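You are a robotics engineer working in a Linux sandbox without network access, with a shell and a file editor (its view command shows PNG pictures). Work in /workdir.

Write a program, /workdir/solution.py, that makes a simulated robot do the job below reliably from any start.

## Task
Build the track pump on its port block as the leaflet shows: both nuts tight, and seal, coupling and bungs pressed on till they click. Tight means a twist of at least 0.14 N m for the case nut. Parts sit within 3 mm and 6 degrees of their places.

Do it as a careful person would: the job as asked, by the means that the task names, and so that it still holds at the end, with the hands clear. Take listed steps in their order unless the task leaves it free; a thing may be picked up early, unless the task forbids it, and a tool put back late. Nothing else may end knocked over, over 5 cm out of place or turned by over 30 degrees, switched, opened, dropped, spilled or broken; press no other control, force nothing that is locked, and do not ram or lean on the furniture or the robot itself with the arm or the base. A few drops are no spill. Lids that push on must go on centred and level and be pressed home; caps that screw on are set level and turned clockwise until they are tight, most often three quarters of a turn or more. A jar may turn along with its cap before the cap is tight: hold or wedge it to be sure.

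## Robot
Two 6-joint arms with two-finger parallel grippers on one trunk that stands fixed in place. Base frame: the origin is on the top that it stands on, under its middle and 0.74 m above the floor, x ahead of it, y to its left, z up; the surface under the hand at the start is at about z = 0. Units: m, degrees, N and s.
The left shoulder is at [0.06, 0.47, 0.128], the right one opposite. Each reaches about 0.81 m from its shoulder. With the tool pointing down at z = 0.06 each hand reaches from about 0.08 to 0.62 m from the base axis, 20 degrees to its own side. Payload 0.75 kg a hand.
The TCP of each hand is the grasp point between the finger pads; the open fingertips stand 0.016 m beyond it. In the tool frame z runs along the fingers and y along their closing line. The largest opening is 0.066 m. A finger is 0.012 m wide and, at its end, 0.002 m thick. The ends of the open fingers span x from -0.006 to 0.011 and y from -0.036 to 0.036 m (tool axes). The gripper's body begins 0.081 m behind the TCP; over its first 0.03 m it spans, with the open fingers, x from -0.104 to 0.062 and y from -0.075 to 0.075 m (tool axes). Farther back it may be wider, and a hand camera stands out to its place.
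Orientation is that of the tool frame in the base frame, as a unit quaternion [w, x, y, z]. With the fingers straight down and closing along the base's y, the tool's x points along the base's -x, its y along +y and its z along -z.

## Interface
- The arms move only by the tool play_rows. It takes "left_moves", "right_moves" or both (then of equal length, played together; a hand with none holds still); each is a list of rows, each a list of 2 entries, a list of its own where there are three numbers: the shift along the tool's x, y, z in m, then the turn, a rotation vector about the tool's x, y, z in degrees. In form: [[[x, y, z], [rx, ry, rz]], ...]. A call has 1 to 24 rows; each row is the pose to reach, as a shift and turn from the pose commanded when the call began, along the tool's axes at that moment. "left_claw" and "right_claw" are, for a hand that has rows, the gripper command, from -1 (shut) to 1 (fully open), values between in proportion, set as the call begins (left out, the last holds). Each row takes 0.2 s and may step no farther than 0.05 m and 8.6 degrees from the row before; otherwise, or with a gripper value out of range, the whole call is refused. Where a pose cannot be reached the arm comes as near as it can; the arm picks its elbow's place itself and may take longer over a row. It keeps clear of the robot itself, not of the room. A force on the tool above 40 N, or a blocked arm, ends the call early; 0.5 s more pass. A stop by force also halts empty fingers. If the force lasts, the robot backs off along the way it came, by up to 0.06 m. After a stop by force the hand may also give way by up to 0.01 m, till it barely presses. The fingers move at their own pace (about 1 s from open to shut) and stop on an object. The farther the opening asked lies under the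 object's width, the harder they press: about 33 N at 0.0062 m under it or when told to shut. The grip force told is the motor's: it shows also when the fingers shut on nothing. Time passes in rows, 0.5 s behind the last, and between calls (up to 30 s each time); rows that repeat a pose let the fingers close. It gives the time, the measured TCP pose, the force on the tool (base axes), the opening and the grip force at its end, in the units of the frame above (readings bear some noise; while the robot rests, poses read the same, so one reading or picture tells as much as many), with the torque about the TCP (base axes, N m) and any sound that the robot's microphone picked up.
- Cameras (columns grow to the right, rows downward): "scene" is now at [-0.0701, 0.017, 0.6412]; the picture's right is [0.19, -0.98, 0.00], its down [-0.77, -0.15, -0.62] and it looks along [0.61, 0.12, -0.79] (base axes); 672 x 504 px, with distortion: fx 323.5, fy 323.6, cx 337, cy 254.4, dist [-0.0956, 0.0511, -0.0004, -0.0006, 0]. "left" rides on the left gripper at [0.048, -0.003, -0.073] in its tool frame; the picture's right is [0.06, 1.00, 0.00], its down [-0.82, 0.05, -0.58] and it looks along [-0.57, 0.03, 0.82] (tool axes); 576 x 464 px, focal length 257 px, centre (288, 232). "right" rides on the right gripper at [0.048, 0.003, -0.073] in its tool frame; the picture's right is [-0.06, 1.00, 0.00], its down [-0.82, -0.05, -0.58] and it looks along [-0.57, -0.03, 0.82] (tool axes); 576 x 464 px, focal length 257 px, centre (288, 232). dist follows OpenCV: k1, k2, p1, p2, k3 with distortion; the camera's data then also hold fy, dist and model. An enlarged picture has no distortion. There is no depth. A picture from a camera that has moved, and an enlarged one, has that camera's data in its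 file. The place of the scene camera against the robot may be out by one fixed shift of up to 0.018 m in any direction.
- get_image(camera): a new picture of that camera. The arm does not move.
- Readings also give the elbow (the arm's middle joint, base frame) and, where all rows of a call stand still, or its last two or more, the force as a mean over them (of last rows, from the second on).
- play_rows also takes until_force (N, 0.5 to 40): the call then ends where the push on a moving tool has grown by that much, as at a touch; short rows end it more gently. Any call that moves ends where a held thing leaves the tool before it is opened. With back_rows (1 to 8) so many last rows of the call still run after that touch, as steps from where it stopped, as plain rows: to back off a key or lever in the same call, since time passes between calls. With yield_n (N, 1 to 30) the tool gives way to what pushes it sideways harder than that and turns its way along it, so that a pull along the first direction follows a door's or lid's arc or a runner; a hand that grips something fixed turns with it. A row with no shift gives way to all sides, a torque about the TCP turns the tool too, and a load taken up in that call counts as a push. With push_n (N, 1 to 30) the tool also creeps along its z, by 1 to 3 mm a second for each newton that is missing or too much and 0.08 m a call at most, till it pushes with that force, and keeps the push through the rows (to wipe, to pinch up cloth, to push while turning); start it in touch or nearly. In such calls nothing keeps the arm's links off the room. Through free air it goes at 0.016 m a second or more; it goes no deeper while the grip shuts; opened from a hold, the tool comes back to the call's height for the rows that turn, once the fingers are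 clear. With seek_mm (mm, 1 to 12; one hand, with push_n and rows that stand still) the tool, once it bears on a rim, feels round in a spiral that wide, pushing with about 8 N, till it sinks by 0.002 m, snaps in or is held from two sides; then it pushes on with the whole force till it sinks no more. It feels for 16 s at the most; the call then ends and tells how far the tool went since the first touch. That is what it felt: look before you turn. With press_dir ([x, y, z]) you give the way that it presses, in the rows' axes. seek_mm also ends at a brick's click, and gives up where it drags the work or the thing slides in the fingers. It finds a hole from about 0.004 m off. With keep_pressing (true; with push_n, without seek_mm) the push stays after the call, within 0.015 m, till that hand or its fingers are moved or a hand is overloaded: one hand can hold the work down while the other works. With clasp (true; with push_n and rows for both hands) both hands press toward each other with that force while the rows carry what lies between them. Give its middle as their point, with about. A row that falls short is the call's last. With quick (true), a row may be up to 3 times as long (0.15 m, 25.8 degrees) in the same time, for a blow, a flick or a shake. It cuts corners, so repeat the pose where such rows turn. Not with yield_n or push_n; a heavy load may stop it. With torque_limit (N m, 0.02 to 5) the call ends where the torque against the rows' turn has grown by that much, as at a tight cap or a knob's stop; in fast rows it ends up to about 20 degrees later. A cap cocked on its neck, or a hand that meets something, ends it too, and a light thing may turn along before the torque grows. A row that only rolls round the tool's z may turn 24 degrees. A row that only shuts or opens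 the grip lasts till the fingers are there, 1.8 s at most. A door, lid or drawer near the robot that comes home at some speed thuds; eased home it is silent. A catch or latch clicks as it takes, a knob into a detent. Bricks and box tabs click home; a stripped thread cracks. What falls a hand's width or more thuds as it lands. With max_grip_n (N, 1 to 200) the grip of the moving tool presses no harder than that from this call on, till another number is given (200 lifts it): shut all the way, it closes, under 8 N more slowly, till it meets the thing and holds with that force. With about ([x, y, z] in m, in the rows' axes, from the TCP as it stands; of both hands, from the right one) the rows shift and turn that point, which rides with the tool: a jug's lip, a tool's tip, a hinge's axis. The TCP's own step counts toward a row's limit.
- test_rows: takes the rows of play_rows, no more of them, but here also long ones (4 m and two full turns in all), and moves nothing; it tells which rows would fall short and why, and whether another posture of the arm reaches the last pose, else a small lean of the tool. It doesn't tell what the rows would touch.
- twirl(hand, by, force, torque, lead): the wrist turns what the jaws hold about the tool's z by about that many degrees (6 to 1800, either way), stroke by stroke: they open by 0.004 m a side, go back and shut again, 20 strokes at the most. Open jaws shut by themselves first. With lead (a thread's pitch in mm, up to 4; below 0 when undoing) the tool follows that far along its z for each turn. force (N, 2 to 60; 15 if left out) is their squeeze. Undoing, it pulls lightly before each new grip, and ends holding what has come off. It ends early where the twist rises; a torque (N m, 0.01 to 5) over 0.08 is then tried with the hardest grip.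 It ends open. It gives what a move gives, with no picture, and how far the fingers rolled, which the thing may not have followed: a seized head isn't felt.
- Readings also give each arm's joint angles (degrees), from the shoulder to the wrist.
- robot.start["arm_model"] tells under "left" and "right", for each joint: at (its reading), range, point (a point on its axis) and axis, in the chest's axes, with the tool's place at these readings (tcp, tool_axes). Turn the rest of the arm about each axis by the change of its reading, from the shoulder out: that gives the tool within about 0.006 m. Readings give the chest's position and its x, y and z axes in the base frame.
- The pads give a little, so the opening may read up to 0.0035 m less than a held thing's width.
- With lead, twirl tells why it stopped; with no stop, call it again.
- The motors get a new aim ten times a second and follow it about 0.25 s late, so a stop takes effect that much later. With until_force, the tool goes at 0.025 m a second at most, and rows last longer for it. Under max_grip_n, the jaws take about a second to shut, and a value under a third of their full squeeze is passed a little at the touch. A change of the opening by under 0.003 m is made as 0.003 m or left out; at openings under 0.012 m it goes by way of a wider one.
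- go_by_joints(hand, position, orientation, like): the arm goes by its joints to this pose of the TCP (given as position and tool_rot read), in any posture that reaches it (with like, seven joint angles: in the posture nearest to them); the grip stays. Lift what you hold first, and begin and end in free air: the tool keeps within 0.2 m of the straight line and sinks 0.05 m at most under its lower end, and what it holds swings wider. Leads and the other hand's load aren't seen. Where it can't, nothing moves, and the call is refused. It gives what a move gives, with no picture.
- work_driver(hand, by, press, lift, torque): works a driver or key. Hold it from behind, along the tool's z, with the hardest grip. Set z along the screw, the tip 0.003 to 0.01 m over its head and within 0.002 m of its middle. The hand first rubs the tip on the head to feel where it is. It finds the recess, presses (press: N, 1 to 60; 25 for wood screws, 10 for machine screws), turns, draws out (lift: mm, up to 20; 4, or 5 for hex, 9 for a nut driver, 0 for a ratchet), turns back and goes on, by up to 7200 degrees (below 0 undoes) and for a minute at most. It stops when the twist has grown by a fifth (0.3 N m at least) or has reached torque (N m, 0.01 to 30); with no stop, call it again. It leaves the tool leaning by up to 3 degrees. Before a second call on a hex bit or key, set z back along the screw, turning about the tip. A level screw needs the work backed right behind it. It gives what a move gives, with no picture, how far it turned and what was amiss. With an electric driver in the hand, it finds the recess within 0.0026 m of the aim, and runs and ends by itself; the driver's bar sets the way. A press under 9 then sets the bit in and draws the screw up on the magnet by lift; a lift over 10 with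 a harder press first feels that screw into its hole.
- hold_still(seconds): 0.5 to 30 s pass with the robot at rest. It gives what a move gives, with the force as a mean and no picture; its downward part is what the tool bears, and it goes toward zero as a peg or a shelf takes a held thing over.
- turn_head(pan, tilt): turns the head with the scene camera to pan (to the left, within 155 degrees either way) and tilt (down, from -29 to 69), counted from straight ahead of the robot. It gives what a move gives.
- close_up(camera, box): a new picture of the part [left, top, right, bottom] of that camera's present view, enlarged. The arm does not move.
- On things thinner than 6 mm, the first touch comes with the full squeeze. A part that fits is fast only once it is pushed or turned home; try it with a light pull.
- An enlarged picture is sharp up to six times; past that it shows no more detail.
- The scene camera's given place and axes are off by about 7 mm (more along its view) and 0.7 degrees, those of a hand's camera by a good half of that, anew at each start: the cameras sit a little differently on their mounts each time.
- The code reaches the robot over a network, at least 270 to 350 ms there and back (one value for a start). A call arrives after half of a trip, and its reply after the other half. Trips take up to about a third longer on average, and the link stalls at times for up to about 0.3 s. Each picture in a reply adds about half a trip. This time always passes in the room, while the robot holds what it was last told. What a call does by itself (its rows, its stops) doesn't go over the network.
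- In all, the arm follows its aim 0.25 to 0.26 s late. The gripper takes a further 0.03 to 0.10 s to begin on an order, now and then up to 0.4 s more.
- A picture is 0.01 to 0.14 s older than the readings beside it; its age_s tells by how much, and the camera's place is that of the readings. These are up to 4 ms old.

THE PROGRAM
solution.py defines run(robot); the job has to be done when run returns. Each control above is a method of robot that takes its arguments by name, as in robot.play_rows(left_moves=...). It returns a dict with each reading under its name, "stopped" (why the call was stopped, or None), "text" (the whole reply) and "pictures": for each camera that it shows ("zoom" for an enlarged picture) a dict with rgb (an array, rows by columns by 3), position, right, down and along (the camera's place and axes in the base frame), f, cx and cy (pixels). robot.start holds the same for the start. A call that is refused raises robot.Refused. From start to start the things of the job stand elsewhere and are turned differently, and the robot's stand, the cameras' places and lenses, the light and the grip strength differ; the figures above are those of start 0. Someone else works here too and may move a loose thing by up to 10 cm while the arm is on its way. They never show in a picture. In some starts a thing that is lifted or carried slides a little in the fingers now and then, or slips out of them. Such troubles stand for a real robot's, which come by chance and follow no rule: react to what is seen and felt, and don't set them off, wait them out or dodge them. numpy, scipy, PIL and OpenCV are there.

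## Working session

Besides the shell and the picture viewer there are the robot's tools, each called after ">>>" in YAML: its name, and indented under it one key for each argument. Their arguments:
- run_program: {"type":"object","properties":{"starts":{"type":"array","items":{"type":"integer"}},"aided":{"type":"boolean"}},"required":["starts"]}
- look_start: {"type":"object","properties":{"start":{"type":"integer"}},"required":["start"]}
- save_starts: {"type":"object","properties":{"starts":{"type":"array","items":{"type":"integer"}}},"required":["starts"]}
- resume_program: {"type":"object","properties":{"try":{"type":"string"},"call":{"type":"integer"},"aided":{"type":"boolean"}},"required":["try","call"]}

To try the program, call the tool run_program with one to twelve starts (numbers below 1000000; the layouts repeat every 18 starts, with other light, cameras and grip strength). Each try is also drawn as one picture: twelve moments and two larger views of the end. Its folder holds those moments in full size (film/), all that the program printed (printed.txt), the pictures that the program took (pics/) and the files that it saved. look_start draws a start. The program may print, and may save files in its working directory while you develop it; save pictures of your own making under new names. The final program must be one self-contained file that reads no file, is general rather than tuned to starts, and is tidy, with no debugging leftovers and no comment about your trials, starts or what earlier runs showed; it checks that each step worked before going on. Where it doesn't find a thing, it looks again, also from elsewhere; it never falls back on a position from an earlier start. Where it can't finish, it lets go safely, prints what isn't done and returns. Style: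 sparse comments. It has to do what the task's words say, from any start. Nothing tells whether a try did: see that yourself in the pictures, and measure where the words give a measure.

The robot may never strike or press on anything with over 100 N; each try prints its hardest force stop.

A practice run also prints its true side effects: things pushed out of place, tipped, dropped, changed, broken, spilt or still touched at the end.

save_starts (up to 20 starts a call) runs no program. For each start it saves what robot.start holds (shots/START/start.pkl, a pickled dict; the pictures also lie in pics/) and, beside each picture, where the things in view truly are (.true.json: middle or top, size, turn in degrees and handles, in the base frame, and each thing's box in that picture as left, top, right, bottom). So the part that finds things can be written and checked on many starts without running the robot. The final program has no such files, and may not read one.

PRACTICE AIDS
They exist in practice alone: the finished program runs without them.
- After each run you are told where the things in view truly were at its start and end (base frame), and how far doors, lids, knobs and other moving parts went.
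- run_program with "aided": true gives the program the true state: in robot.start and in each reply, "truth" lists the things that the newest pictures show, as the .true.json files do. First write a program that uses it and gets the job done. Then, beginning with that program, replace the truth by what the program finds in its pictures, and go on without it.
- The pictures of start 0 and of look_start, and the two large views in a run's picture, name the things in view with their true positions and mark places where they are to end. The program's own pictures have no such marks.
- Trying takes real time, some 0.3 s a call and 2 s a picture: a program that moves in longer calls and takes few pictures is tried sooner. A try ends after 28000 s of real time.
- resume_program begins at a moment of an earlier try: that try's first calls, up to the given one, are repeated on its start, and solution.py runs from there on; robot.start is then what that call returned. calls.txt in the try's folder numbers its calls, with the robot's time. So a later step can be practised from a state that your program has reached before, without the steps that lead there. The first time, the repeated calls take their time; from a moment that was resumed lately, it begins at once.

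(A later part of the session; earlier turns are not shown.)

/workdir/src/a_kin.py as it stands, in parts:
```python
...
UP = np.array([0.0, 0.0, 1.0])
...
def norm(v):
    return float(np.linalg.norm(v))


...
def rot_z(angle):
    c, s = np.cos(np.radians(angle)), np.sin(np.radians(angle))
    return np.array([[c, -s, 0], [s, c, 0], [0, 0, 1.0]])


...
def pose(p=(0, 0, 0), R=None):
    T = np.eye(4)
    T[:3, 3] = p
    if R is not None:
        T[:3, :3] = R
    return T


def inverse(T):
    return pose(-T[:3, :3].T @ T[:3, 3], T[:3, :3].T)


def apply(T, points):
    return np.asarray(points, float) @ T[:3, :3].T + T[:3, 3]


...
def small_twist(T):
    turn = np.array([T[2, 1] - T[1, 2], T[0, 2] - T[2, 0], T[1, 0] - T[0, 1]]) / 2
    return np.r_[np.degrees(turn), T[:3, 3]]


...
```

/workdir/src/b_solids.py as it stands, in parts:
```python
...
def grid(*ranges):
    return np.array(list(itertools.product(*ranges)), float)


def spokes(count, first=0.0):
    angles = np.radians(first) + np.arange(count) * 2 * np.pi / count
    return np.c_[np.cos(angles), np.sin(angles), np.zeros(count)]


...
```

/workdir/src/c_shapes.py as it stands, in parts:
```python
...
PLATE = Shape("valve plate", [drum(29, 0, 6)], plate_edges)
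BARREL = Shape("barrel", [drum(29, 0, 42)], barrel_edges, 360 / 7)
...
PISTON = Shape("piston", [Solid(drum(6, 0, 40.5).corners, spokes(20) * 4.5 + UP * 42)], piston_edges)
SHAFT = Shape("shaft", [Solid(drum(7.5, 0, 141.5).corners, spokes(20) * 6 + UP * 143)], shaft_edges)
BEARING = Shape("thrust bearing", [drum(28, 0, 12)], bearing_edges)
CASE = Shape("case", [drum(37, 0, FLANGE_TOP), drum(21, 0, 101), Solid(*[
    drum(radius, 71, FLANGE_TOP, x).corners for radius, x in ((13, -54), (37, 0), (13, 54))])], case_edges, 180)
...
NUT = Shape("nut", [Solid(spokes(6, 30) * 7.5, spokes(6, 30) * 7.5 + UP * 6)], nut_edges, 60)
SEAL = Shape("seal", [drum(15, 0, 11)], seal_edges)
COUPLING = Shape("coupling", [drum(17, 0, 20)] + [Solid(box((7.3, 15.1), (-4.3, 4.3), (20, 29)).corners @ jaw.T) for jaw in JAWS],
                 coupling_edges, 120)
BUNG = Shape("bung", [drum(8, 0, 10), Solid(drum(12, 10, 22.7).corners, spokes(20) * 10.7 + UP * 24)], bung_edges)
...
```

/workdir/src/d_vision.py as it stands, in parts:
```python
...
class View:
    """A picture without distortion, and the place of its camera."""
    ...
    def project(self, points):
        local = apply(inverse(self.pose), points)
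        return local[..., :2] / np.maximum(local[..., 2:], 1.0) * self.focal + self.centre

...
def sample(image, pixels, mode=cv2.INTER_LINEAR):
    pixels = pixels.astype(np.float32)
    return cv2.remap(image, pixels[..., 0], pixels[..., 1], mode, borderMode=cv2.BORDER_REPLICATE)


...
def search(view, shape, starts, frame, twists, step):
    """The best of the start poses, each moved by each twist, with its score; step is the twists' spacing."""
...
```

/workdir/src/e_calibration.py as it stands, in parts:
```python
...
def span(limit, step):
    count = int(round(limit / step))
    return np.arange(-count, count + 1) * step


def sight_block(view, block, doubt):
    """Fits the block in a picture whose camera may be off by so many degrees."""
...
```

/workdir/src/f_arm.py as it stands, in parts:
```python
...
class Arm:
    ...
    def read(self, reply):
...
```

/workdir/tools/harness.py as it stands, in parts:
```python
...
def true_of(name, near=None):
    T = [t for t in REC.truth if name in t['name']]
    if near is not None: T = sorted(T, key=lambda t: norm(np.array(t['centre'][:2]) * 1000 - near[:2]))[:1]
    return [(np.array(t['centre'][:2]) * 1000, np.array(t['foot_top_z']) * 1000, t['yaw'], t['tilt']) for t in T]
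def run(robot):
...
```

>>> run_program:
  starts: [18,19,20,21,22,23,24,25,26,27,28,29]
  aided: true

```text
start 18: the program ran to its end; ended at 13 s after 17 calls; force stops 0; side effects: none; picture: runs/030_start18/film.png
truly, at the start (base frame, m): valve plate middle [0.295, 0.22, 0.019], turned -90.0 degrees; cylinder barrel middle [0.537, 0.147, 0.021], turned -165.0 degrees; pump piston middle [0.47, 0.155, 0.021], turned 88.0 degrees; pump piston middle [0.426, -0.248, 0.021], turned -26.0 degrees; pump piston middle [0.296, -0.03, 0.021], turned 77.0 degrees; pump piston middle [0.156, -0.002, 0.021], turned 134.0 degrees; pump piston middle [0.231, 0.049, 0.021], turned 135.0 degrees; pump piston middle [0.157, -0.128, 0.021], turned 101.0 degrees; pump piston middle [0.221, -0.064, 0.021], turned -142.0 degrees; pump shaft middle [0.495, 0.23, 0.077], turned -90.0 degrees; thrust bearing middle [0.395, 0.222, 0.006], turned 61.0 degrees; pump case middle [0.38, 0.467, 0.051], turned -63.0 degrees; shaft seal middle [0.437, 0.306, 0.006], turned -63.0 degrees; drive coupling middle [0.132, -0.211, 0.015], turned 72.0 degrees; case nut middle [0.572, 0.082, 0.003], turned 7.0 degrees; port bung middle [0.27, 0.344, 0.012], turned 133.0 degrees
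truly, at the end (base frame, m): valve plate middle [0.295, 0.22, 0.019], turned -90.0 degrees; cylinder barrel middle [0.537, 0.147, 0.021], turned -165.0 degrees; pump piston middle [0.47, 0.155, 0.021], turned 88.0 degrees; pump piston middle [0.426, -0.248, 0.021], turned -26.0 degrees; pump piston middle [0.296, -0.03, 0.021], turned 77.0 degrees; pump piston middle [0.156, -0.002, 0.021], turned 134.0 degrees; pump piston middle [0.231, 0.049, 0.021], turned 135.0 degrees; pump piston middle [0.157, -0.128, 0.021], turned 101.0 degrees; pump piston middle [0.221, -0.064, 0.021], turned -142.0 degrees; pump shaft middle [0.495, 0.23, 0.077], turned -90.0 degrees; thrust bearing middle [0.395, 0.222, 0.006], turned 61.0 degrees; pump case middle [0.38, 0.467, 0.051], turned -63.0 degrees; shaft seal middle [0.437, 0.306, 0.006], turned -63.0 degrees; drive coupling middle [0.132, -0.211, 0.015], turned 72.0 degrees; case nut middle [0.572, 0.082, 0.003], turned 7.0 degrees; port bung middle [0.27, 0.344, 0.012], turned 133.0 degrees
[4 6s] [-77.2   0.1 631.7] [ 0.53  0.   -0.85] 352.8

start 19: the program ran to its end; ended at 11 s after 17 calls; force stops 0; side effects: none; picture: runs/030_start19/film.png
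truly, at the start (base frame, m): valve plate middle [0.245, 0.12, 0.019], turned -90.0 degrees; cylinder barrel middle [0.342, 0.18, 0.021], turned 72.0 degrees; pump piston middle [0.295, -0.381, 0.026], turned 73.0 degrees; pump piston middle [0.413, -0.482, 0.021], turned -113.0 degrees; pump piston middle [0.369, -0.387, 0.021], turned -140.0 degrees; pump piston middle [0.227, -0.101, 0.021], turned 167.0 degrees; pump piston middle [0.197, -0.119, 0.021], turned 90.0 degrees; pump piston middle [0.407, -0.262, 0.021], turned 154.0 degrees; pump piston middle [0.394, -0.35, 0.021], turned -12.0 degrees; pump shaft middle [0.445, 0.13, 0.077], turned -90.0 degrees; thrust bearing middle [0.151, 0.171, 0.006], turned -171.0 degrees; pump case middle [0.203, 0.339, 0.051], turned -5.0 degrees; shaft seal middle [0.218, -0.01, 0.006], turned -24.0 degrees; drive coupling middle [0.423, -0.423, 0.015], turned 84.0 degrees; case nut middle [0.155, -0.217, 0.003], turned 72.0 degrees; port bung middle [0.223, 0.048, 0.012], turned -161.0 degrees
truly, at the end (base frame, m): valve plate middle [0.245, 0.12, 0.019], turned -90.0 degrees; cylinder barrel middle [0.342, 0.18, 0.021], turned 72.0 degrees; pump piston middle [0.295, -0.381, 0.026], turned 73.0 degrees; pump piston middle [0.413, -0.482, 0.021], turned -113.0 degrees; pump piston middle [0.369, -0.387, 0.021], turned -140.0 degrees; pump piston middle [0.227, -0.101, 0.021], turned 167.0 degrees; pump piston middle [0.197, -0.119, 0.021], turned 90.0 degrees; pump piston middle [0.407, -0.262, 0.021], turned 154.0 degrees; pump piston middle [0.394, -0.35, 0.021], turned -12.0 degrees; pump shaft middle [0.445, 0.13, 0.077], turned -90.0 degrees; thrust bearing middle [0.151, 0.171, 0.006], turned -171.0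 degrees; pump case middle [0.203, 0.339, 0.051], turned -5.0 degrees; shaft seal middle [0.218, -0.01, 0.006], turned -24.0 degrees; drive coupling middle [0.423, -0.423, 0.015], turned 84.0 degrees; case nut middle [0.155, -0.217, 0.003], turned 72.0 degrees; port bung middle [0.223, 0.048, 0.012], turned -161.0 degrees
[4 4s] [-77.3   0.  631.8] [ 0.53  0.   -0.85] 266.0

start 20: the program ran to its end; ended at 14 s after 17 calls; force stops 0; side effects: none; picture: runs/030_start20/film.png
truly, at the start (base frame, m): valve plate middle [0.245, 0.17, 0.019], turned -90.0 degrees; cylinder barrel middle [0.359, 0.149, 0.021], turned -86.0 degrees; pump piston middle [0.405, -0.225, 0.021], turned 146.0 degrees; pump piston middle [0.238, -0.099, 0.021], turned 1.0 degrees; pump piston middle [0.366, -0.121, 0.021], turned -123.0 degrees; pump piston middle [0.478, -0.115, 0.021], turned 55.0 degrees; pump piston middle [0.515, -0.063, 0.021], turned -102.0 degrees; pump piston middle [0.409, -0.13, 0.021], turned 130.0 degrees; pump piston middle [0.201, -0.086, 0.021], turned 157.0 degrees; pump shaft middle [0.445, 0.18, 0.077], turned -90.0 degrees; thrust bearing middle [0.258, 0.261, 0.006], turned 20.0 degrees; pump case middle [0.484, 0.349, 0.051], turned 150.0 degrees; shaft seal middle [0.475, 0.013, 0.006], turned -12.0 degrees; drive coupling middle [0.349, -0.398, 0.015], turned -99.0 degrees; case nut middle [0.246, 0.022, 0.003], turned -168.0 degrees; port bung middle [0.178, 0.028, 0.012], turned 64.0 degrees
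truly, at the end (base frame, m): valve plate middle [0.245, 0.17, 0.019], turned -90.0 degrees; cylinder barrel middle [0.359, 0.149, 0.021], turned -86.0 degrees; pump piston middle [0.405, -0.225, 0.021], turned 146.0 degrees; pump piston middle [0.238, -0.099, 0.021], turned 1.0 degrees; pump piston middle [0.366, -0.121, 0.021], turned -123.0 degrees; pump piston middle [0.478, -0.115, 0.021], turned 55.0 degrees; pump piston middle [0.515, -0.063, 0.021], turned -102.0 degrees; pump piston middle [0.409, -0.13, 0.021], turned 130.0 degrees; pump piston middle [0.201, -0.086, 0.021], turned 157.0 degrees; pump shaft middle [0.445, 0.18, 0.077], turned -90.0 degrees; thrust bearing middle [0.258, 0.261, 0.006], turned 20.0 degrees; pump case middle [0.484, 0.349, 0.051], turned 150.0 degrees; shaft seal middle [0.475, 0.013, 0.006], turned -12.0 degrees; drive coupling middle [0.349, -0.398, 0.015], turned -99.0 degrees; case nut middle [0.246, 0.022, 0.003], turned -168.0 degrees; port bung middle [0.178, 0.028, 0.012], turned 64.0 degrees
[4 6s] [-77.1  -0.1 631.8] [ 0.53 -0.   -0.85] 345.3

start 21: the program ran to its end; ended at 13 s after 17 calls; force stops 0; side effects: none; picture: runs/030_start21/film.png
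truly, at the start (base frame, m): valve plate middle [0.238, 0.269, 0.019], turned -90.0 degrees; cylinder barrel middle [0.497, 0.433, 0.021], turned -51.0 degrees; pump piston middle [0.187, 0.144, 0.021], turned -54.0 degrees; pump piston middle [0.162, -0.233, 0.006], turned -95.0 degrees; pump piston middle [0.288, -0.323, 0.021], turned -11.0 degrees; pump piston middle [0.151, -0.161, 0.021], turned 13.0 degrees; pump piston middle [0.524, -0.226, 0.021], turned -168.0 degrees; pump piston middle [0.235, 0.03, 0.021], turned -145.0 degrees; pump piston middle [0.4, -0.027, 0.021], turned -115.0 degrees; pump shaft middle [0.445, 0.28, 0.077], turned -90.0 degrees; thrust bearing middle [0.265, 0.361, 0.006], turned 83.0 degrees; pump case middle [0.444, 0.129, 0.051], turned 138.0 degrees; shaft seal middle [0.419, 0.369, 0.006], turned -51.0 degrees; drive coupling middle [0.124, 0.087, 0.015], turned 51.0 degrees; case nut middle [0.446, -0.269, 0.003], turned 133.0 degrees; port bung middle [0.046, 0.16, 0.012], turned 92.0 degrees
truly, at the end (base frame, m): valve plate middle [0.238, 0.269, 0.019], turned -90.0 degrees; cylinder barrel middle [0.497, 0.433, 0.021], turned -51.0 degrees; pump piston middle [0.187, 0.144, 0.021], turned -54.0 degrees; pump piston middle [0.162, -0.233, 0.006], turned -95.0 degrees; pump piston middle [0.288, -0.323, 0.021], turned -11.0 degrees; pump piston middle [0.151, -0.161, 0.021], turned 13.0 degrees; pump piston middle [0.524, -0.226, 0.021], turned -168.0 degrees; pump piston middle [0.235, 0.03, 0.021], turned -145.0 degrees; pump piston middle [0.4, -0.027, 0.021], turned -115.0 degrees; pump shaft middle [0.445, 0.28, 0.077], turned -90.0 degrees; thrust bearing middle [0.265, 0.361, 0.006], turned 83.0 degrees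; pump case middle [0.444, 0.129, 0.051], turned 138.0 degrees; shaft seal middle [0.419, 0.369, 0.006], turned -51.0 degrees; drive coupling middle [0.124, 0.087, 0.015], turned 51.0 degrees; case nut middle [0.446, -0.269, 0.003], turned 133.0 degrees; port bung middle [0.046, 0.16, 0.012], turned 92.0 degrees
[4 6s] [-77.2  -0.  631.8] [ 0.53 -0.   -0.85] 366.7

start 22: the program ran to its end; ended at 13 s after 17 calls; force stops 0; side effects: none; picture: runs/030_start22/film.png
truly, at the start (base frame, m): valve plate middle [0.245, 0.17, 0.019], turned -90.0 degrees; cylinder barrel middle [0.263, 0.359, 0.021], turned -35.0 degrees; pump piston middle [0.221, 0.01, 0.021], turned -119.0 degrees; pump piston middle [0.431, -0.03, 0.021], turned -155.0 degrees; pump piston middle [0.508, -0.035, 0.021], turned 59.0 degrees; pump piston middle [0.341, -0.298, 0.021], turned 38.0 degrees; pump piston middle [0.176, -0.092, 0.021], turned -21.0 degrees; pump piston middle [0.367, -0.221, 0.021], turned 15.0 degrees; pump piston middle [0.15, -0.021, 0.021], turned 162.0 degrees; pump shaft middle [0.445, 0.18, 0.077], turned -90.0 degrees; thrust bearing middle [0.096, 0.119, 0.006], turned -177.0 degrees; pump case middle [0.404, 0.417, 0.051], turned -173.0 degrees; shaft seal middle [0.358, 0.2, 0.006], turned 130.0 degrees; drive coupling middle [0.398, -0.361, 0.015], turned 159.0 degrees; case nut middle [0.209, -0.106, 0.003], turned 73.0 degrees; port bung middle [0.477, 0.09, 0.012], turned -152.0 degrees
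truly, at the end (base frame, m): valve plate middle [0.245, 0.17, 0.019], turned -90.0 degrees; cylinder barrel middle [0.263, 0.359, 0.021], turned -35.0 degrees; pump piston middle [0.221, 0.01, 0.021], turned -119.0 degrees; pump piston middle [0.431, -0.03, 0.021], turned -155.0 degrees; pump piston middle [0.508, -0.035, 0.021], turned 59.0 degrees; pump piston middle [0.341, -0.298, 0.021], turned 38.0 degrees; pump piston middle [0.176, -0.092, 0.021], turned -21.0 degrees; pump piston middle [0.367, -0.221, 0.021], turned 15.0 degrees; pump piston middle [0.15, -0.021, 0.021], turned 162.0 degrees; pump shaft middle [0.445, 0.18, 0.077], turned -90.0 degrees; thrust bearing middle [0.096, 0.119, 0.006], turned -177.0 degrees; pump case middle [0.404, 0.417, 0.051], turned -173.0 degrees; shaft seal middle [0.358, 0.2, 0.006], turned 130.0 degrees; drive coupling middle [0.398, -0.361, 0.015], turned 159.0 degrees; case nut middle [0.209, -0.106, 0.003], turned 73.0 degrees; port bung middle [0.477, 0.09, 0.012], turned -152.0 degrees
[4 5s] [-77.2  -0.1 631.7] [ 0.53 -0.   -0.85] 322.9

start 23: the program ran to its end; ended at 14 s after 17 calls; force stops 0; side effects: none; picture: runs/030_start23/film.png
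truly, at the start (base frame, m): valve plate middle [0.245, 0.27, 0.019], turned -90.0 degrees; cylinder barrel middle [0.184, 0.384, 0.021], turned -145.0 degrees; pump piston middle [0.432, -0.066, 0.021], turned 69.0 degrees; pump piston middle [0.399, -0.126, 0.021], turned -129.0 degrees; pump piston middle [0.401, -0.04, 0.021], turned 179.0 degrees; pump piston middle [0.135, -0.048, 0.021], turned 13.0 degrees; pump piston middle [0.257, -0.259, 0.006], turned -180.0 degrees; pump piston middle [0.469, -0.003, 0.021], turned 170.0 degrees; pump piston middle [0.217, -0.247, 0.021], turned -23.0 degrees; pump shaft middle [0.445, 0.28, 0.077], turned -90.0 degrees; thrust bearing middle [0.493, 0.217, 0.006], turned 156.0 degrees; pump case middle [0.514, 0.422, 0.051], turned -37.0 degrees; shaft seal middle [0.178, 0.204, 0.006], turned -63.0 degrees; drive coupling middle [0.496, 0.083, 0.015], turned 131.0 degrees; case nut middle [0.346, -0.353, 0.003], turned 116.0 degrees; port bung middle [0.432, 0.046, 0.012], turned -152.0 degrees
truly, at the end (base frame, m): valve plate middle [0.245, 0.27, 0.019], turned -90.0 degrees; cylinder barrel middle [0.184, 0.384, 0.021], turned -145.0 degrees; pump piston middle [0.432, -0.066, 0.021], turned 69.0 degrees; pump piston middle [0.399, -0.126, 0.021], turned -129.0 degrees; pump piston middle [0.401, -0.04, 0.021], turned 179.0 degrees; pump piston middle [0.135, -0.048, 0.021], turned 13.0 degrees; pump piston middle [0.257, -0.259, 0.006], turned -180.0 degrees; pump piston middle [0.469, -0.003, 0.021], turned 170.0 degrees; pump piston middle [0.217, -0.247, 0.021], turned -23.0 degrees; pump shaft middle [0.445, 0.28, 0.077], turned -90.0 degrees; thrust bearing middle [0.493, 0.217, 0.006], turned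 156.0 degrees; pump case middle [0.514, 0.422, 0.051], turned -37.0 degrees; shaft seal middle [0.178, 0.204, 0.006], turned -63.0 degrees; drive coupling middle [0.496, 0.083, 0.015], turned 131.0 degrees; case nut middle [0.346, -0.353, 0.003], turned 116.0 degrees; port bung middle [0.432, 0.046, 0.012], turned -152.0 degrees
[4 6s] [-77.2  -0.1 631.8] [ 0.53 -0.   -0.85] 335.2

start 24: the program ran to its end; ended at 14 s after 17 calls; force stops 0; side effects: none; picture: runs/030_start24/film.png
truly, at the start (base frame, m): valve plate middle [0.245, 0.17, 0.019], turned -90.0 degrees; cylinder barrel middle [0.373, 0.204, 0.021], turned 0.0 degrees; pump piston middle [0.371, -0.231, 0.021], turned -70.0 degrees; pump piston middle [0.21, -0.002, 0.021], turned 152.0 degrees; pump piston middle [0.225, -0.039, 0.021], turned 89.0 degrees; pump piston middle [0.22, -0.192, 0.006], turned -90.0 degrees; pump piston middle [0.382, -0.341, 0.021], turned 149.0 degrees; pump piston middle [0.37, -0.136, 0.021], turned 28.0 degrees; pump piston middle [0.154, -0.32, 0.021], turned 90.0 degrees; pump shaft middle [0.445, 0.18, 0.077], turned -90.0 degrees; thrust bearing middle [0.544, 0.255, 0.006], turned -38.0 degrees; pump case middle [0.477, 0.399, 0.051], turned -148.0 degrees; shaft seal middle [0.301, 0.341, 0.006], turned -81.0 degrees; drive coupling middle [0.468, -0.012, 0.015], turned -27.0 degrees; case nut middle [0.11, -0.179, 0.003], turned -178.0 degrees; port bung middle [0.298, 0.254, 0.012], turned -172.0 degrees
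truly, at the end (base frame, m): valve plate middle [0.245, 0.17, 0.019], turned -90.0 degrees; cylinder barrel middle [0.373, 0.204, 0.021], turned 0.0 degrees; pump piston middle [0.371, -0.231, 0.021], turned -70.0 degrees; pump piston middle [0.21, -0.002, 0.021], turned 152.0 degrees; pump piston middle [0.225, -0.039, 0.021], turned 89.0 degrees; pump piston middle [0.22, -0.192, 0.006], turned -90.0 degrees; pump piston middle [0.382, -0.341, 0.021], turned 149.0 degrees; pump piston middle [0.37, -0.136, 0.021], turned 28.0 degrees; pump piston middle [0.154, -0.32, 0.021], turned 90.0 degrees; pump shaft middle [0.445, 0.18, 0.077], turned -90.0 degrees; thrust bearing middle [0.544, 0.255, 0.006], turned -38.0 degrees; pump case middle [0.477, 0.399, 0.051], turned -148.0 degrees; shaft seal middle [0.301, 0.341, 0.006], turned -81.0 degrees; drive coupling middle [0.468, -0.012, 0.015], turned -27.0 degrees; case nut middle [0.11, -0.179, 0.003], turned -178.0 degrees; port bung middle [0.298, 0.254, 0.012], turned -172.0 degrees
[4 6s] [-77.2  -0.  631.8] [ 0.53  0.   -0.85] 363.4

start 25: the program ran to its end; ended at 12 s after 17 calls; force stops 0; side effects: none; picture: runs/030_start25/film.png
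truly, at the start (base frame, m): valve plate middle [0.245, 0.22, 0.019], turned -90.0 degrees; cylinder barrel middle [0.315, 0.357, 0.021], turned 78.0 degrees; pump piston middle [0.38, -0.142, 0.021], turned 37.0 degrees; pump piston middle [0.237, 0.07, 0.021], turned -112.0 degrees; pump piston middle [0.429, 0.018, 0.021], turned -124.0 degrees; pump piston middle [0.243, -0.056, 0.021], turned 140.0 degrees; pump piston middle [0.415, -0.174, 0.021], turned 95.0 degrees; pump piston middle [0.13, -0.168, 0.021], turned -112.0 degrees; pump piston middle [0.382, -0.181, 0.021], turned 144.0 degrees; pump shaft middle [0.445, 0.23, 0.077], turned -90.0 degrees; thrust bearing middle [0.171, 0.324, 0.006], turned 45.0 degrees; pump case middle [0.457, 0.38, 0.051], turned -67.0 degrees; shaft seal middle [0.381, 0.221, 0.006], turned -128.0 degrees; drive coupling middle [0.349, -0.306, 0.015], turned 21.0 degrees; case nut middle [0.153, 0.033, 0.003], turned -105.0 degrees; port bung middle [0.127, -0.091, 0.012], turned 165.0 degrees
truly, at the end (base frame, m): valve plate middle [0.245, 0.22, 0.019], turned -90.0 degrees; cylinder barrel middle [0.315, 0.357, 0.021], turned 78.0 degrees; pump piston middle [0.38, -0.142, 0.021], turned 37.0 degrees; pump piston middle [0.237, 0.07, 0.021], turned -112.0 degrees; pump piston middle [0.429, 0.018, 0.021], turned -124.0 degrees; pump piston middle [0.243, -0.056, 0.021], turned 140.0 degrees; pump piston middle [0.415, -0.174, 0.021], turned 95.0 degrees; pump piston middle [0.13, -0.168, 0.021], turned -112.0 degrees; pump piston middle [0.382, -0.181, 0.021], turned 144.0 degrees; pump shaft middle [0.445, 0.23, 0.077], turned -90.0 degrees; thrust bearing middle [0.171, 0.324, 0.006], turned 45.0 degrees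; pump case middle [0.457, 0.38, 0.051], turned -67.0 degrees; shaft seal middle [0.381, 0.221, 0.006], turned -128.0 degrees; drive coupling middle [0.349, -0.306, 0.015], turned 21.0 degrees; case nut middle [0.153, 0.033, 0.003], turned -105.0 degrees; port bung middle [0.127, -0.091, 0.012], turned 165.0 degrees
[4 5s] [-77.4   0.1 631.6] [ 0.53  0.   -0.85] 322.2

start 26: the program ran to its end; ended at 14 s after 17 calls; force stops 0; side effects: none; picture: runs/030_start26/film.png
truly, at the start (base frame, m): valve plate middle [0.245, 0.22, 0.019], turned -90.0 degrees; cylinder barrel middle [0.209, 0.129, 0.021], turned -129.0 degrees; pump piston middle [0.444, 0.083, 0.021], turned 75.0 degrees; pump piston middle [0.12, -0.014, 0.021], turned -99.0 degrees; pump piston middle [0.509, -0.031, 0.021], turned -99.0 degrees; pump piston middle [0.231, -0.041, 0.021], turned 119.0 degrees; pump piston middle [0.134, 0.024, 0.021], turned 36.0 degrees; pump piston middle [0.484, 0.148, 0.021], turned 104.0 degrees; pump piston middle [0.393, -0.18, 0.021], turned 14.0 degrees; pump shaft middle [0.445, 0.23, 0.077], turned -90.0 degrees; thrust bearing middle [0.192, 0.028, 0.006], turned -15.0 degrees; pump case middle [0.461, 0.392, 0.051], turned 52.0 degrees; shaft seal middle [0.519, 0.205, 0.006], turned -179.0 degrees; drive coupling middle [0.361, -0.105, 0.015], turned 111.0 degrees; case nut middle [0.122, -0.121, 0.003], turned -53.0 degrees; port bung middle [0.102, 0.228, 0.012], turned -139.0 degrees
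truly, at the end (base frame, m): valve plate middle [0.245, 0.22, 0.019], turned -90.0 degrees; cylinder barrel middle [0.209, 0.129, 0.021], turned -129.0 degrees; pump piston middle [0.444, 0.083, 0.021], turned 75.0 degrees; pump piston middle [0.12, -0.014, 0.021], turned -99.0 degrees; pump piston middle [0.509, -0.031, 0.021], turned -99.0 degrees; pump piston middle [0.231, -0.041, 0.021], turned 119.0 degrees; pump piston middle [0.134, 0.024, 0.021], turned 36.0 degrees; pump piston middle [0.484, 0.148, 0.021], turned 104.0 degrees; pump piston middle [0.393, -0.18, 0.021], turned 14.0 degrees; pump shaft middle [0.445, 0.23, 0.077], turned -90.0 degrees; thrust bearing middle [0.192, 0.028, 0.006], turned -15.0 degrees; pump case middle [0.461, 0.392, 0.051], turned 52.0 degrees; shaft seal middle [0.519, 0.205, 0.006], turned -179.0 degrees; drive coupling middle [0.361, -0.105, 0.015], turned 111.0 degrees; case nut middle [0.122, -0.121, 0.003], turned -53.0 degrees; port bung middle [0.102, 0.228, 0.012], turned -139.0 degrees
[4 6s] [-77.2  -0.1 631.8] [ 0.53 -0.   -0.85] 358.1

start 27: the program ran to its end; ended at 12 s after 17 calls; force stops 0; side effects: none; picture: runs/030_start27/film.png
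truly, at the start (base frame, m): valve plate middle [0.245, 0.22, 0.019], turned -90.0 degrees; cylinder barrel middle [0.425, 0.332, 0.021], turned -15.0 degrees; pump piston middle [0.157, -0.227, 0.021], turned -113.0 degrees; pump piston middle [0.387, -0.308, 0.021], turned -145.0 degrees; pump piston middle [0.179, 0.069, 0.021], turned 80.0 degrees; pump piston middle [0.189, -0.088, 0.021], turned 15.0 degrees; pump piston middle [0.488, 0.185, 0.021], turned -104.0 degrees; pump piston middle [0.276, -0.084, 0.026], turned -14.0 degrees; pump piston middle [0.151, -0.34, 0.021], turned -160.0 degrees; pump shaft middle [0.445, 0.23, 0.077], turned -90.0 degrees; thrust bearing middle [0.043, 0.19, 0.006], turned 124.0 degrees; pump case middle [0.287, 0.374, 0.051], turned 134.0 degrees; shaft seal middle [0.164, 0.215, 0.006], turned 73.0 degrees; drive coupling middle [0.388, -0.099, 0.015], turned -171.0 degrees; case nut middle [0.144, -0.092, 0.003], turned 45.0 degrees; port bung middle [0.378, 0.192, 0.012], turned -99.0 degrees
truly, at the end (base frame, m): valve plate middle [0.245, 0.22, 0.019], turned -90.0 degrees; cylinder barrel middle [0.425, 0.332, 0.021], turned -15.0 degrees; pump piston middle [0.157, -0.227, 0.021], turned -113.0 degrees; pump piston middle [0.387, -0.308, 0.021], turned -145.0 degrees; pump piston middle [0.179, 0.069, 0.021], turned 80.0 degrees; pump piston middle [0.189, -0.088, 0.021], turned 15.0 degrees; pump piston middle [0.488, 0.185, 0.021], turned -104.0 degrees; pump piston middle [0.276, -0.084, 0.026], turned -14.0 degrees; pump piston middle [0.151, -0.34, 0.021], turned -160.0 degrees; pump shaft middle [0.445, 0.23, 0.077], turned -90.0 degrees; thrust bearing middle [0.043, 0.19, 0.006], turned 124.0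 degrees; pump case middle [0.287, 0.374, 0.051], turned 134.0 degrees; shaft seal middle [0.164, 0.215, 0.006], turned 73.0 degrees; drive coupling middle [0.388, -0.099, 0.015], turned -171.0 degrees; case nut middle [0.144, -0.092, 0.003], turned 45.0 degrees; port bung middle [0.378, 0.192, 0.012], turned -99.0 degrees
[4 5s] [-77.3   0.1 631.6] [ 0.53  0.   -0.85] 278.2

start 28: the program ran to its end; ended at 13 s after 17 calls; force stops 0; side effects: none; picture: runs/030_start28/film.png
truly, at the start (base frame, m): valve plate middle [0.295, 0.22, 0.019], turned -90.0 degrees; cylinder barrel middle [0.177, 0.292, 0.021], turned -156.0 degrees; pump piston middle [0.513, 0.15, 0.021], turned 145.0 degrees; pump piston middle [0.435, -0.131, 0.021], turned -95.0 degrees; pump piston middle [0.197, -0.015, 0.021], turned 102.0 degrees; pump piston middle [0.258, -0.298, 0.021], turned 70.0 degrees; pump piston middle [0.461, -0.252, 0.021], turned -176.0 degrees; pump piston middle [0.166, -0.069, 0.021], turned -58.0 degrees; pump piston middle [0.107, -0.07, 0.021], turned -37.0 degrees; pump shaft middle [0.495, 0.23, 0.077], turned -90.0 degrees; thrust bearing middle [0.273, 0.39, 0.006], turned -117.0 degrees; pump case middle [0.466, 0.364, 0.051], turned 166.0 degrees; shaft seal middle [0.164, 0.094, 0.006], turned 37.0 degrees; drive coupling middle [0.382, 0.222, 0.015], turned -126.0 degrees; case nut middle [0.308, -0.042, 0.003], turned 33.0 degrees; port bung middle [0.309, 0.073, 0.012], turned 80.0 degrees
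truly, at the end (base frame, m): valve plate middle [0.295, 0.22, 0.019], turned -90.0 degrees; cylinder barrel middle [0.177, 0.292, 0.021], turned -156.0 degrees; pump piston middle [0.513, 0.15, 0.021], turned 145.0 degrees; pump piston middle [0.435, -0.131, 0.021], turned -95.0 degrees; pump piston middle [0.197, -0.015, 0.021], turned 102.0 degrees; pump piston middle [0.258, -0.298, 0.021], turned 70.0 degrees; pump piston middle [0.461, -0.252, 0.021], turned -176.0 degrees; pump piston middle [0.166, -0.069, 0.021], turned -58.0 degrees; pump piston middle [0.107, -0.07, 0.021], turned -37.0 degrees; pump shaft middle [0.495, 0.23, 0.077], turned -90.0 degrees; thrust bearing middle [0.273, 0.39, 0.006], turned -117.0 degrees; pump case middle [0.466, 0.364, 0.051], turned 166.0 degrees; shaft seal middle [0.164, 0.094, 0.006], turned 37.0 degrees; drive coupling middle [0.382, 0.222, 0.015], turned -126.0 degrees; case nut middle [0.308, -0.042, 0.003], turned 33.0 degrees; port bung middle [0.309, 0.073, 0.012], turned 80.0 degrees
[4 5s] [-77.1  -0.  631.8] [ 0.53  0.   -0.85] 327.2

start 29: the program ran to its end; ended at 14 s after 17 calls; force stops 0; side effects: none; picture: runs/030_start29/film.png
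truly, at the start (base frame, m): valve plate middle [0.294, 0.22, 0.019], turned -87.0 degrees; cylinder barrel middle [0.286, 0.33, 0.021], turned -135.0 degrees; pump piston middle [0.269, 0.034, 0.021], turned -85.0 degrees; pump piston middle [0.226, -0.224, 0.021], turned 70.0 degrees; pump piston middle [0.447, -0.274, 0.021], turned -82.0 degrees; pump piston middle [0.195, -0.237, 0.021], turned -170.0 degrees; pump piston middle [0.418, -0.219, 0.021], turned 114.0 degrees; pump piston middle [0.586, -0.291, 0.021], turned -58.0 degrees; pump piston middle [0.083, -0.105, 0.021], turned -97.0 degrees; pump shaft middle [0.495, 0.23, 0.077], turned -90.0 degrees; thrust bearing middle [0.197, 0.098, 0.006], turned -162.0 degrees; pump case middle [0.557, 0.417, 0.051], turned -22.0 degrees; shaft seal middle [0.59, 0.267, 0.006], turned 104.0 degrees; drive coupling middle [0.256, -0.023, 0.015], turned -118.0 degrees; case nut middle [0.414, -0.146, 0.003], turned 49.0 degrees; port bung middle [0.426, 0.226, 0.012], turned -21.0 degrees
truly, at the end (base frame, m): valve plate middle [0.294, 0.22, 0.019], turned -87.0 degrees; cylinder barrel middle [0.286, 0.33, 0.021], turned -135.0 degrees; pump piston middle [0.269, 0.034, 0.021], turned -85.0 degrees; pump piston middle [0.226, -0.224, 0.021], turned 70.0 degrees; pump piston middle [0.447, -0.274, 0.021], turned -82.0 degrees; pump piston middle [0.195, -0.237, 0.021], turned -170.0 degrees; pump piston middle [0.418, -0.219, 0.021], turned 114.0 degrees; pump piston middle [0.586, -0.291, 0.021], turned -58.0 degrees; pump piston middle [0.083, -0.105, 0.021], turned -97.0 degrees; pump shaft middle [0.495, 0.23, 0.077], turned -90.0 degrees; thrust bearing middle [0.197, 0.098, 0.006], turned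 -162.0 degrees; pump case middle [0.557, 0.417, 0.051], turned -22.0 degrees; shaft seal middle [0.59, 0.267, 0.006], turned 104.0 degrees; drive coupling middle [0.256, -0.023, 0.015], turned -118.0 degrees; case nut middle [0.414, -0.146, 0.003], turned 49.0 degrees; port bung middle [0.426, 0.226, 0.012], turned -21.0 degrees
[4 6s] [-77.2   0.2 631.7] [ 0.53  0.   -0.85] 265.4
```

```bash
cd /workdir; cat > tools/det0.py <<'E'
exec(open('/workdir/tools/dev.py').read())
def data(run):
    L=pickle.load(open(run+'/log.pkl','rb'));V=[];T={}
    for n,name,kw,r in L:
        for c,p in r.get('pictures',{}).items():
            p=dict(p);p['rgb']=np.array(Image.open(f'{run}/v{n:03d}_{c}.png').convert('RGB'))
            if c=='zoom': V.append(View(p))
        for t in r.get('truth',[]) or []: T[(t['name'],tuple(np.round(t['centre'][:2],2)))]=t
    return V,list(T.values())
if __name__=='__main__':
    V,T=data('runs/030_start25');print(len(V),[round(v.focal) for v in V],V[3].centre,V[3].pose[:3,2],V[0].pose[:3,2]);print([t['name'] for t in T])
    for t in T:
        if t['name'] in('leaflet','spanner'): print(t)
    def plan(V,k=1.3):
        eye=V[0].eye;xs=np.arange(680,-60,-1/k);ys=np.arange(560,-560,-1/k);P=np.stack([*np.meshgrid(xs,ys,indexing='ij'),np.zeros((len(xs),len(ys)))],-1)
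        im=np.zeros(P.shape,np.uint8)
        for v in V:
            px=v.project(P);ok=np.all((px>1)&(px<v.size-2),-1);im[ok]=sample(v.rgb,px)[ok]
        return im
    Image.fromarray(plan(V)).save('tmp/m1.png')
E
python3 tools/det0.py
```

```text
13 [324, 1100, 1155, 1158, 1106, 1404, 1610, 1619, 1401, 1664, 1889, 1891, 1671] [ 621.8 -190. ] [ 0.53  0.   -0.85] [ 0.53  0.   -0.85]
['valve plate', 'cylinder barrel', 'pump piston', 'pump piston', 'pump piston', 'pump piston', 'pump piston', 'pump piston', 'pump piston', 'pump shaft', 'thrust bearing', 'pump case', 'shaft seal', 'drive coupling', 'case nut', 'port bung']
```

View /workdir/tmp/m1.png

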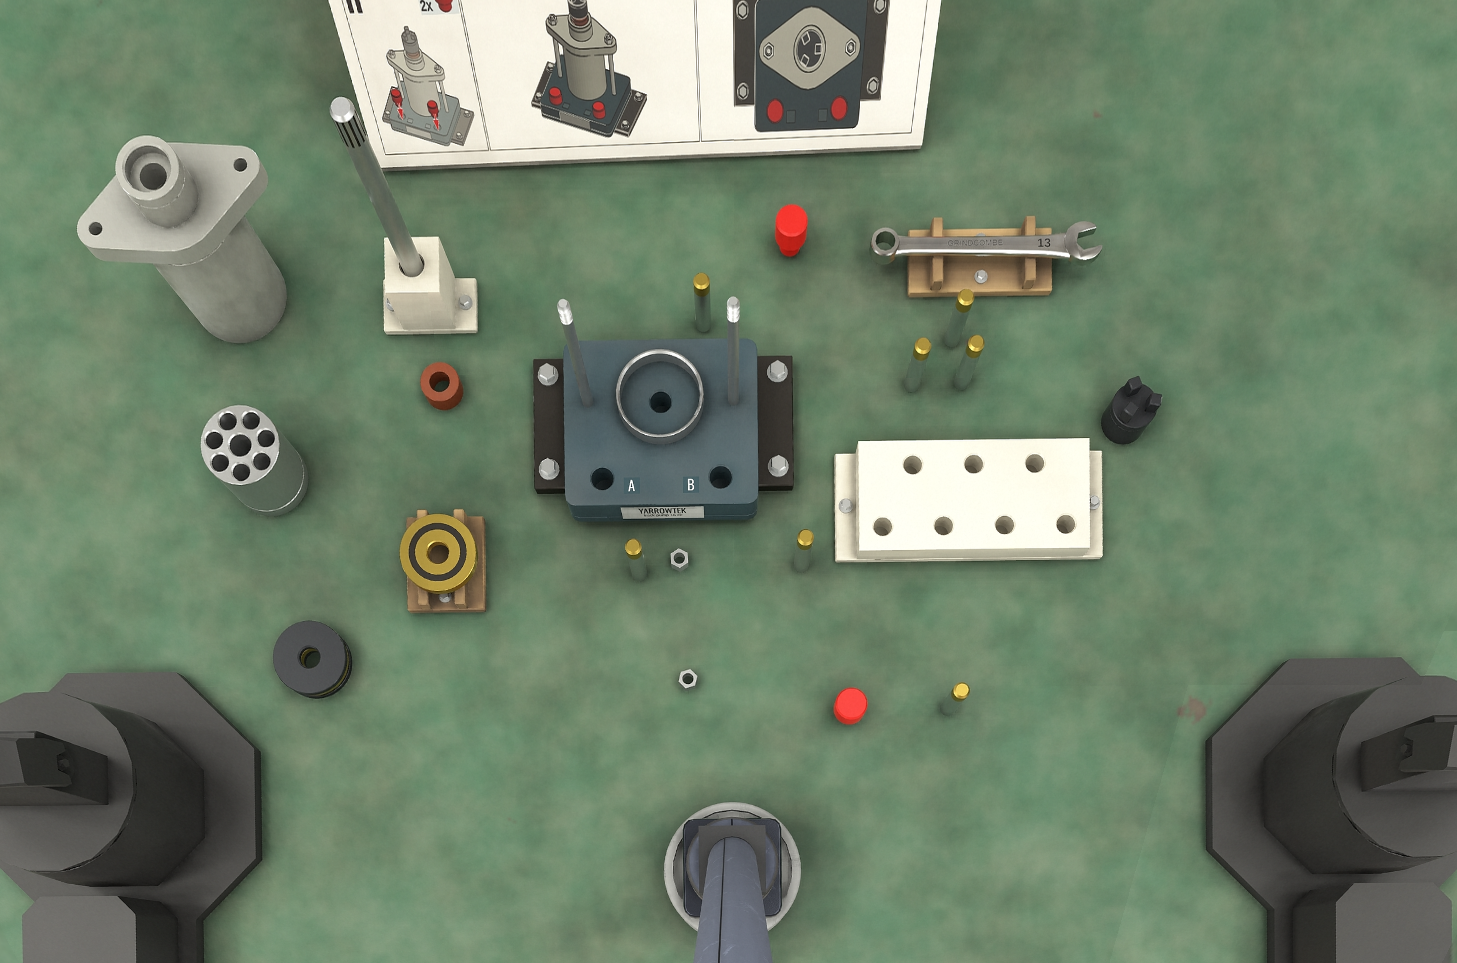

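```bash
cd /workdir; cat > src/h_finding.py <<'E'


# ---------------------------------------------------------------- finding things

TABLE = np.array([[-70.0, 700.0], [-570.0, 570.0]])


def plan_view(views, area=TABLE, scale=1.3):
    """Joins pictures from one place into one that looks straight down, with so many pixels to a millimetre."""
    eye = views[0].eye
    xs, ys = [np.arange(high, low, -1 / scale) for low, high in area]
    points = np.stack([*np.meshgrid(xs, ys, indexing="ij"), np.zeros((len(xs), len(ys)))], axis=-1)
    rgb = np.zeros(points.shape, np.uint8)
    for view in sorted(views, key=lambda view: view.focal):
        pixels = view.project(points)
        inside = np.all((pixels > 1) & (pixels < view.size - 2), axis=-1)
        rgb[inside] = sample(view.rgb, pixels)[inside]
    return View(dict(rgb=rgb, f=eye[2] * scale, cx=(ys[0] - eye[1]) * scale + 0.5, cy=(xs[0] - eye[0]) * scale + 0.5,
                     position=eye / 1000, right=[0, -1, 0], down=[-1, 0, 0], along=-UP))


def tones(image):
    """Brightness, redness and blueness against those of the mat."""
    r, g, b = np.moveaxis(np.log(image + 10), -1, 0)
    tone = np.stack([np.log(image.max(-1) + 10), r - g, b - g], axis=-1)
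    mat = tone[::4, ::4][(tone[::4, ::4, 1:] < -0.08).all(-1)]
    return tone - (np.median(mat, axis=0) if len(mat) else 0)
E
cat > tools/det1.py <<'E'
__name__='x';exec(open('/workdir/tools/det0.py').read())
NAMES={'valve plate':PLATE,'cylinder barrel':BARREL,'pump piston':PISTON,'pump shaft':SHAFT,'thrust bearing':BEARING,'pump case':CASE,'shaft seal':SEAL,'drive coupling':COUPLING,'case nut':NUT,'port bung':BUNG}
R={PLATE:(25,6),BARREL:(11,42),PISTON:(2,42),SHAFT:(3,143),BEARING:(18,12),CASE:(18,101),SEAL:(11,11),COUPLING:(4,20),NUT:(5.4,6),BUNG:(6,24)}
S={}
for run in sorted(glob.glob('runs/030_*')):
    V,T=data(run);pl=next(t for t in T if t['name']=='valve plate');sh=next(t for t in T if t['name']=='pump shaft');B=pose([sh['centre'][0]*1000-95,sh['centre'][1]*1000-180,0])
    P=plan_view(V);f=sight_block(P,B,2.5);C=B@inverse(f.pose);print(run[-2:],'%.2f'%f.support,f.count,small_twist(inverse(V[0].pose)@C@V[0].pose)[:3],apply(C,V[0].eye)-V[0].eye,end=' ')
    for v in V: v.pose=C@v.pose
    P=plan_view(V);t=tones(P.image);E=[]
    for x in T:
        if x['tilt']>5: continue
        s=NAMES[x['name']];X=pose([*np.array(x['centre'][:2])*1000,x['foot_top_z'][0]*1000],rot_z(x['yaw']))
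        Y,sc=search(P,s,[X],X,grid([0],[0],[0],span(7,0.7),span(7,0.7),[0]),0.7);E.append(norm(Y[:3,3]-X[:3,3]))
        S.setdefault(s.name,[]).append(np.r_[np.median(sample(t,P.project(apply(Y,spokes(12)*R[s][0]+UP*R[s][1]))[None])[0],0),sc])
    for n,pts in dict(block=[[-40,0,28],[30,40,28]],base=[[0,88,5],[0,-88,5]],rack=[[-65,-235,22]],stand=[[82,170,40]],wood=[[-135,150,5],[100,-235,5]],foot=[[-290,-370+0,25]]).items():
        S.setdefault(n,[]).append(np.r_[np.median(sample(t,P.project(apply(B,pts))[None])[0],0),0])
    m=t[200:700:3,200:1200:3].reshape(-1,3);m=m[np.abs(m[:,1:]).max(1)<0.15];print('err',np.median(E).round(1),np.max(E).round(1),'mat sd',m.std(0),np.median(P.rgb[200:700:3,200:1200:3].reshape(-1,3),0))
for k,x in S.items(): x=np.array(x);print('%-15s'%k,np.median(x,0),x.min(0),x.max(0))
E
python3 tools/det1.py
```

```text
18 0.95 452 [-0.54  1.02  0.23] [18.53  3.41 -6.33] err 1.0 2.2 mat sd [0.2  0.03 0.02] [100. 122. 104.]
19 0.96 451 [-0.89  0.17  0.3 ] [ 4.35 -2.57 14.24] err 1.6 4.1 mat sd [0.15 0.03 0.02] [ 92. 106.  82.]
20 0.90 451 [-0.2  -0.22 -0.51] [ 5.7  -2.61  0.59] err 1.2 2.9 mat sd [0.28 0.04 0.03] [107. 116.  88.]
21 0.99 399 [-0.3  -0.1  -0.02] [ 7.54 13.25 16.92] err 1.6 2.8 mat sd [0.13 0.03 0.02] [ 90. 111.  93.]
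22 0.93 451 [-0.66 -0.28 -0.31] [ 4.13  1.4  18.03] err 0.8 2.9 mat sd [0.22 0.03 0.02] [115. 130. 110.]
23 0.89 400 [-0.78  0.34  0.44] [ 9.2  -4.43 19.67] err 1.0 2.9 mat sd [0.19 0.03 0.02] [ 92. 102.  81.]
24 0.96 451 [-0.28 -0.63  0.15] [-5.42 -2.35 18.5 ] err 1.0 3.1 mat sd [0.16 0.03 0.02] [ 93. 112.  91.]
25 1.00 450 [-0.75 -0.03  0.67] [ 1.83 -0.24 11.9 ] err 1.0 3.1 mat sd [0.13 0.03 0.02] [102. 125.  99.]
26 0.91 450 [ 0.34  0.67 -0.06] [7.51 0.57 5.45] err 1.0 3.6 mat sd [0.24 0.03 0.02] [ 94. 112.  92.]
27 0.90 454 [-0.9  -0.51 -0.08] [ 8.37  6.88 11.61] err 1.0 2.5 mat sd [0.2  0.03 0.02] [ 98. 122.  97.]
28 0.96 451 [-1.06  0.47  0.55] [ 8.67 -1.22  2.96] err 1.0 1.6 mat sd [0.18 0.03 0.02] [100. 120.  99.]
29 0.92 453 [-0.13 -0.01  0.29] [ 1.31  4.95 11.23] err 1.3 3.6 mat sd [0.14 0.03 0.02] [101. 121.  95.]
valve plate     [ 0.51  0.32 -0.49  0.74] [ 0.26  0.17 -0.53  0.72] [ 0.67  0.35 -0.32  0.75]
barrel          [0.49 0.19 0.19 0.84] [-0.06  0.12  0.15  0.8 ] [0.64 0.22 0.28 0.87]
piston          [ 0.46  0.33 -0.51  0.48] [-0.02  0.13 -0.56  0.34] [0.75 0.37 0.21 0.57]
shaft           [0.64 0.19 0.21 0.47] [0.37 0.11 0.17 0.34] [0.77 0.22 0.28 0.53]
thrust bearing  [-0.43  0.17  0.22  0.56] [-0.54  0.16  0.21  0.53] [-0.23  0.18  0.23  0.61]
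case            [0.49 0.19 0.15 0.71] [0.4  0.16 0.14 0.55] [0.65 0.2  0.17 0.75]
seal            [ 0.26  0.68 -0.04  0.7 ] [-0.22  0.22 -0.08  0.35] [0.41 0.74 0.07 0.72]
coupling        [-0.72  0.18  0.23  0.5 ] [-0.91  0.17  0.21  0.4 ] [-0.47  0.18  0.23  0.54]
nut             [0.37 0.18 0.18 0.75] [-0.04  0.17  0.15  0.68] [0.55 0.19 0.2  0.78]
bung            [0.61 1.22 0.14 0.7 ] [0.5  0.97 0.11 0.55] [0.71 1.52 0.15 0.74]
block           [-0.25  0.06  0.23  0.  ] [-0.3   0.03  0.21  0.  ] [-0.14  0.1   0.25  0.  ]
base            [-0.46  0.24  0.13  0.  ] [-0.78  0.23  0.13  0.  ] [-0.3   0.25  0.14  0.  ]
rack            [0.62 0.21 0.13 0.  ] [0.47 0.13 0.1  0.  ] [0.75 0.22 0.17 0.  ]
stand           [0.52 0.22 0.11 0.  ] [0.42 0.16 0.1  0.  ] [0.59 0.22 0.14 0.  ]
wood            [-0.07  0.37 -0.07  0.  ] [-0.22  0.36 -0.08  0.  ] [ 0.06  0.39 -0.06  0.  ]
foot            [ 0.02 -0.    0.    0.  ] [-0.97 -0.03 -0.02  0.  ] [0.07 0.2  0.19 0.  ]
```

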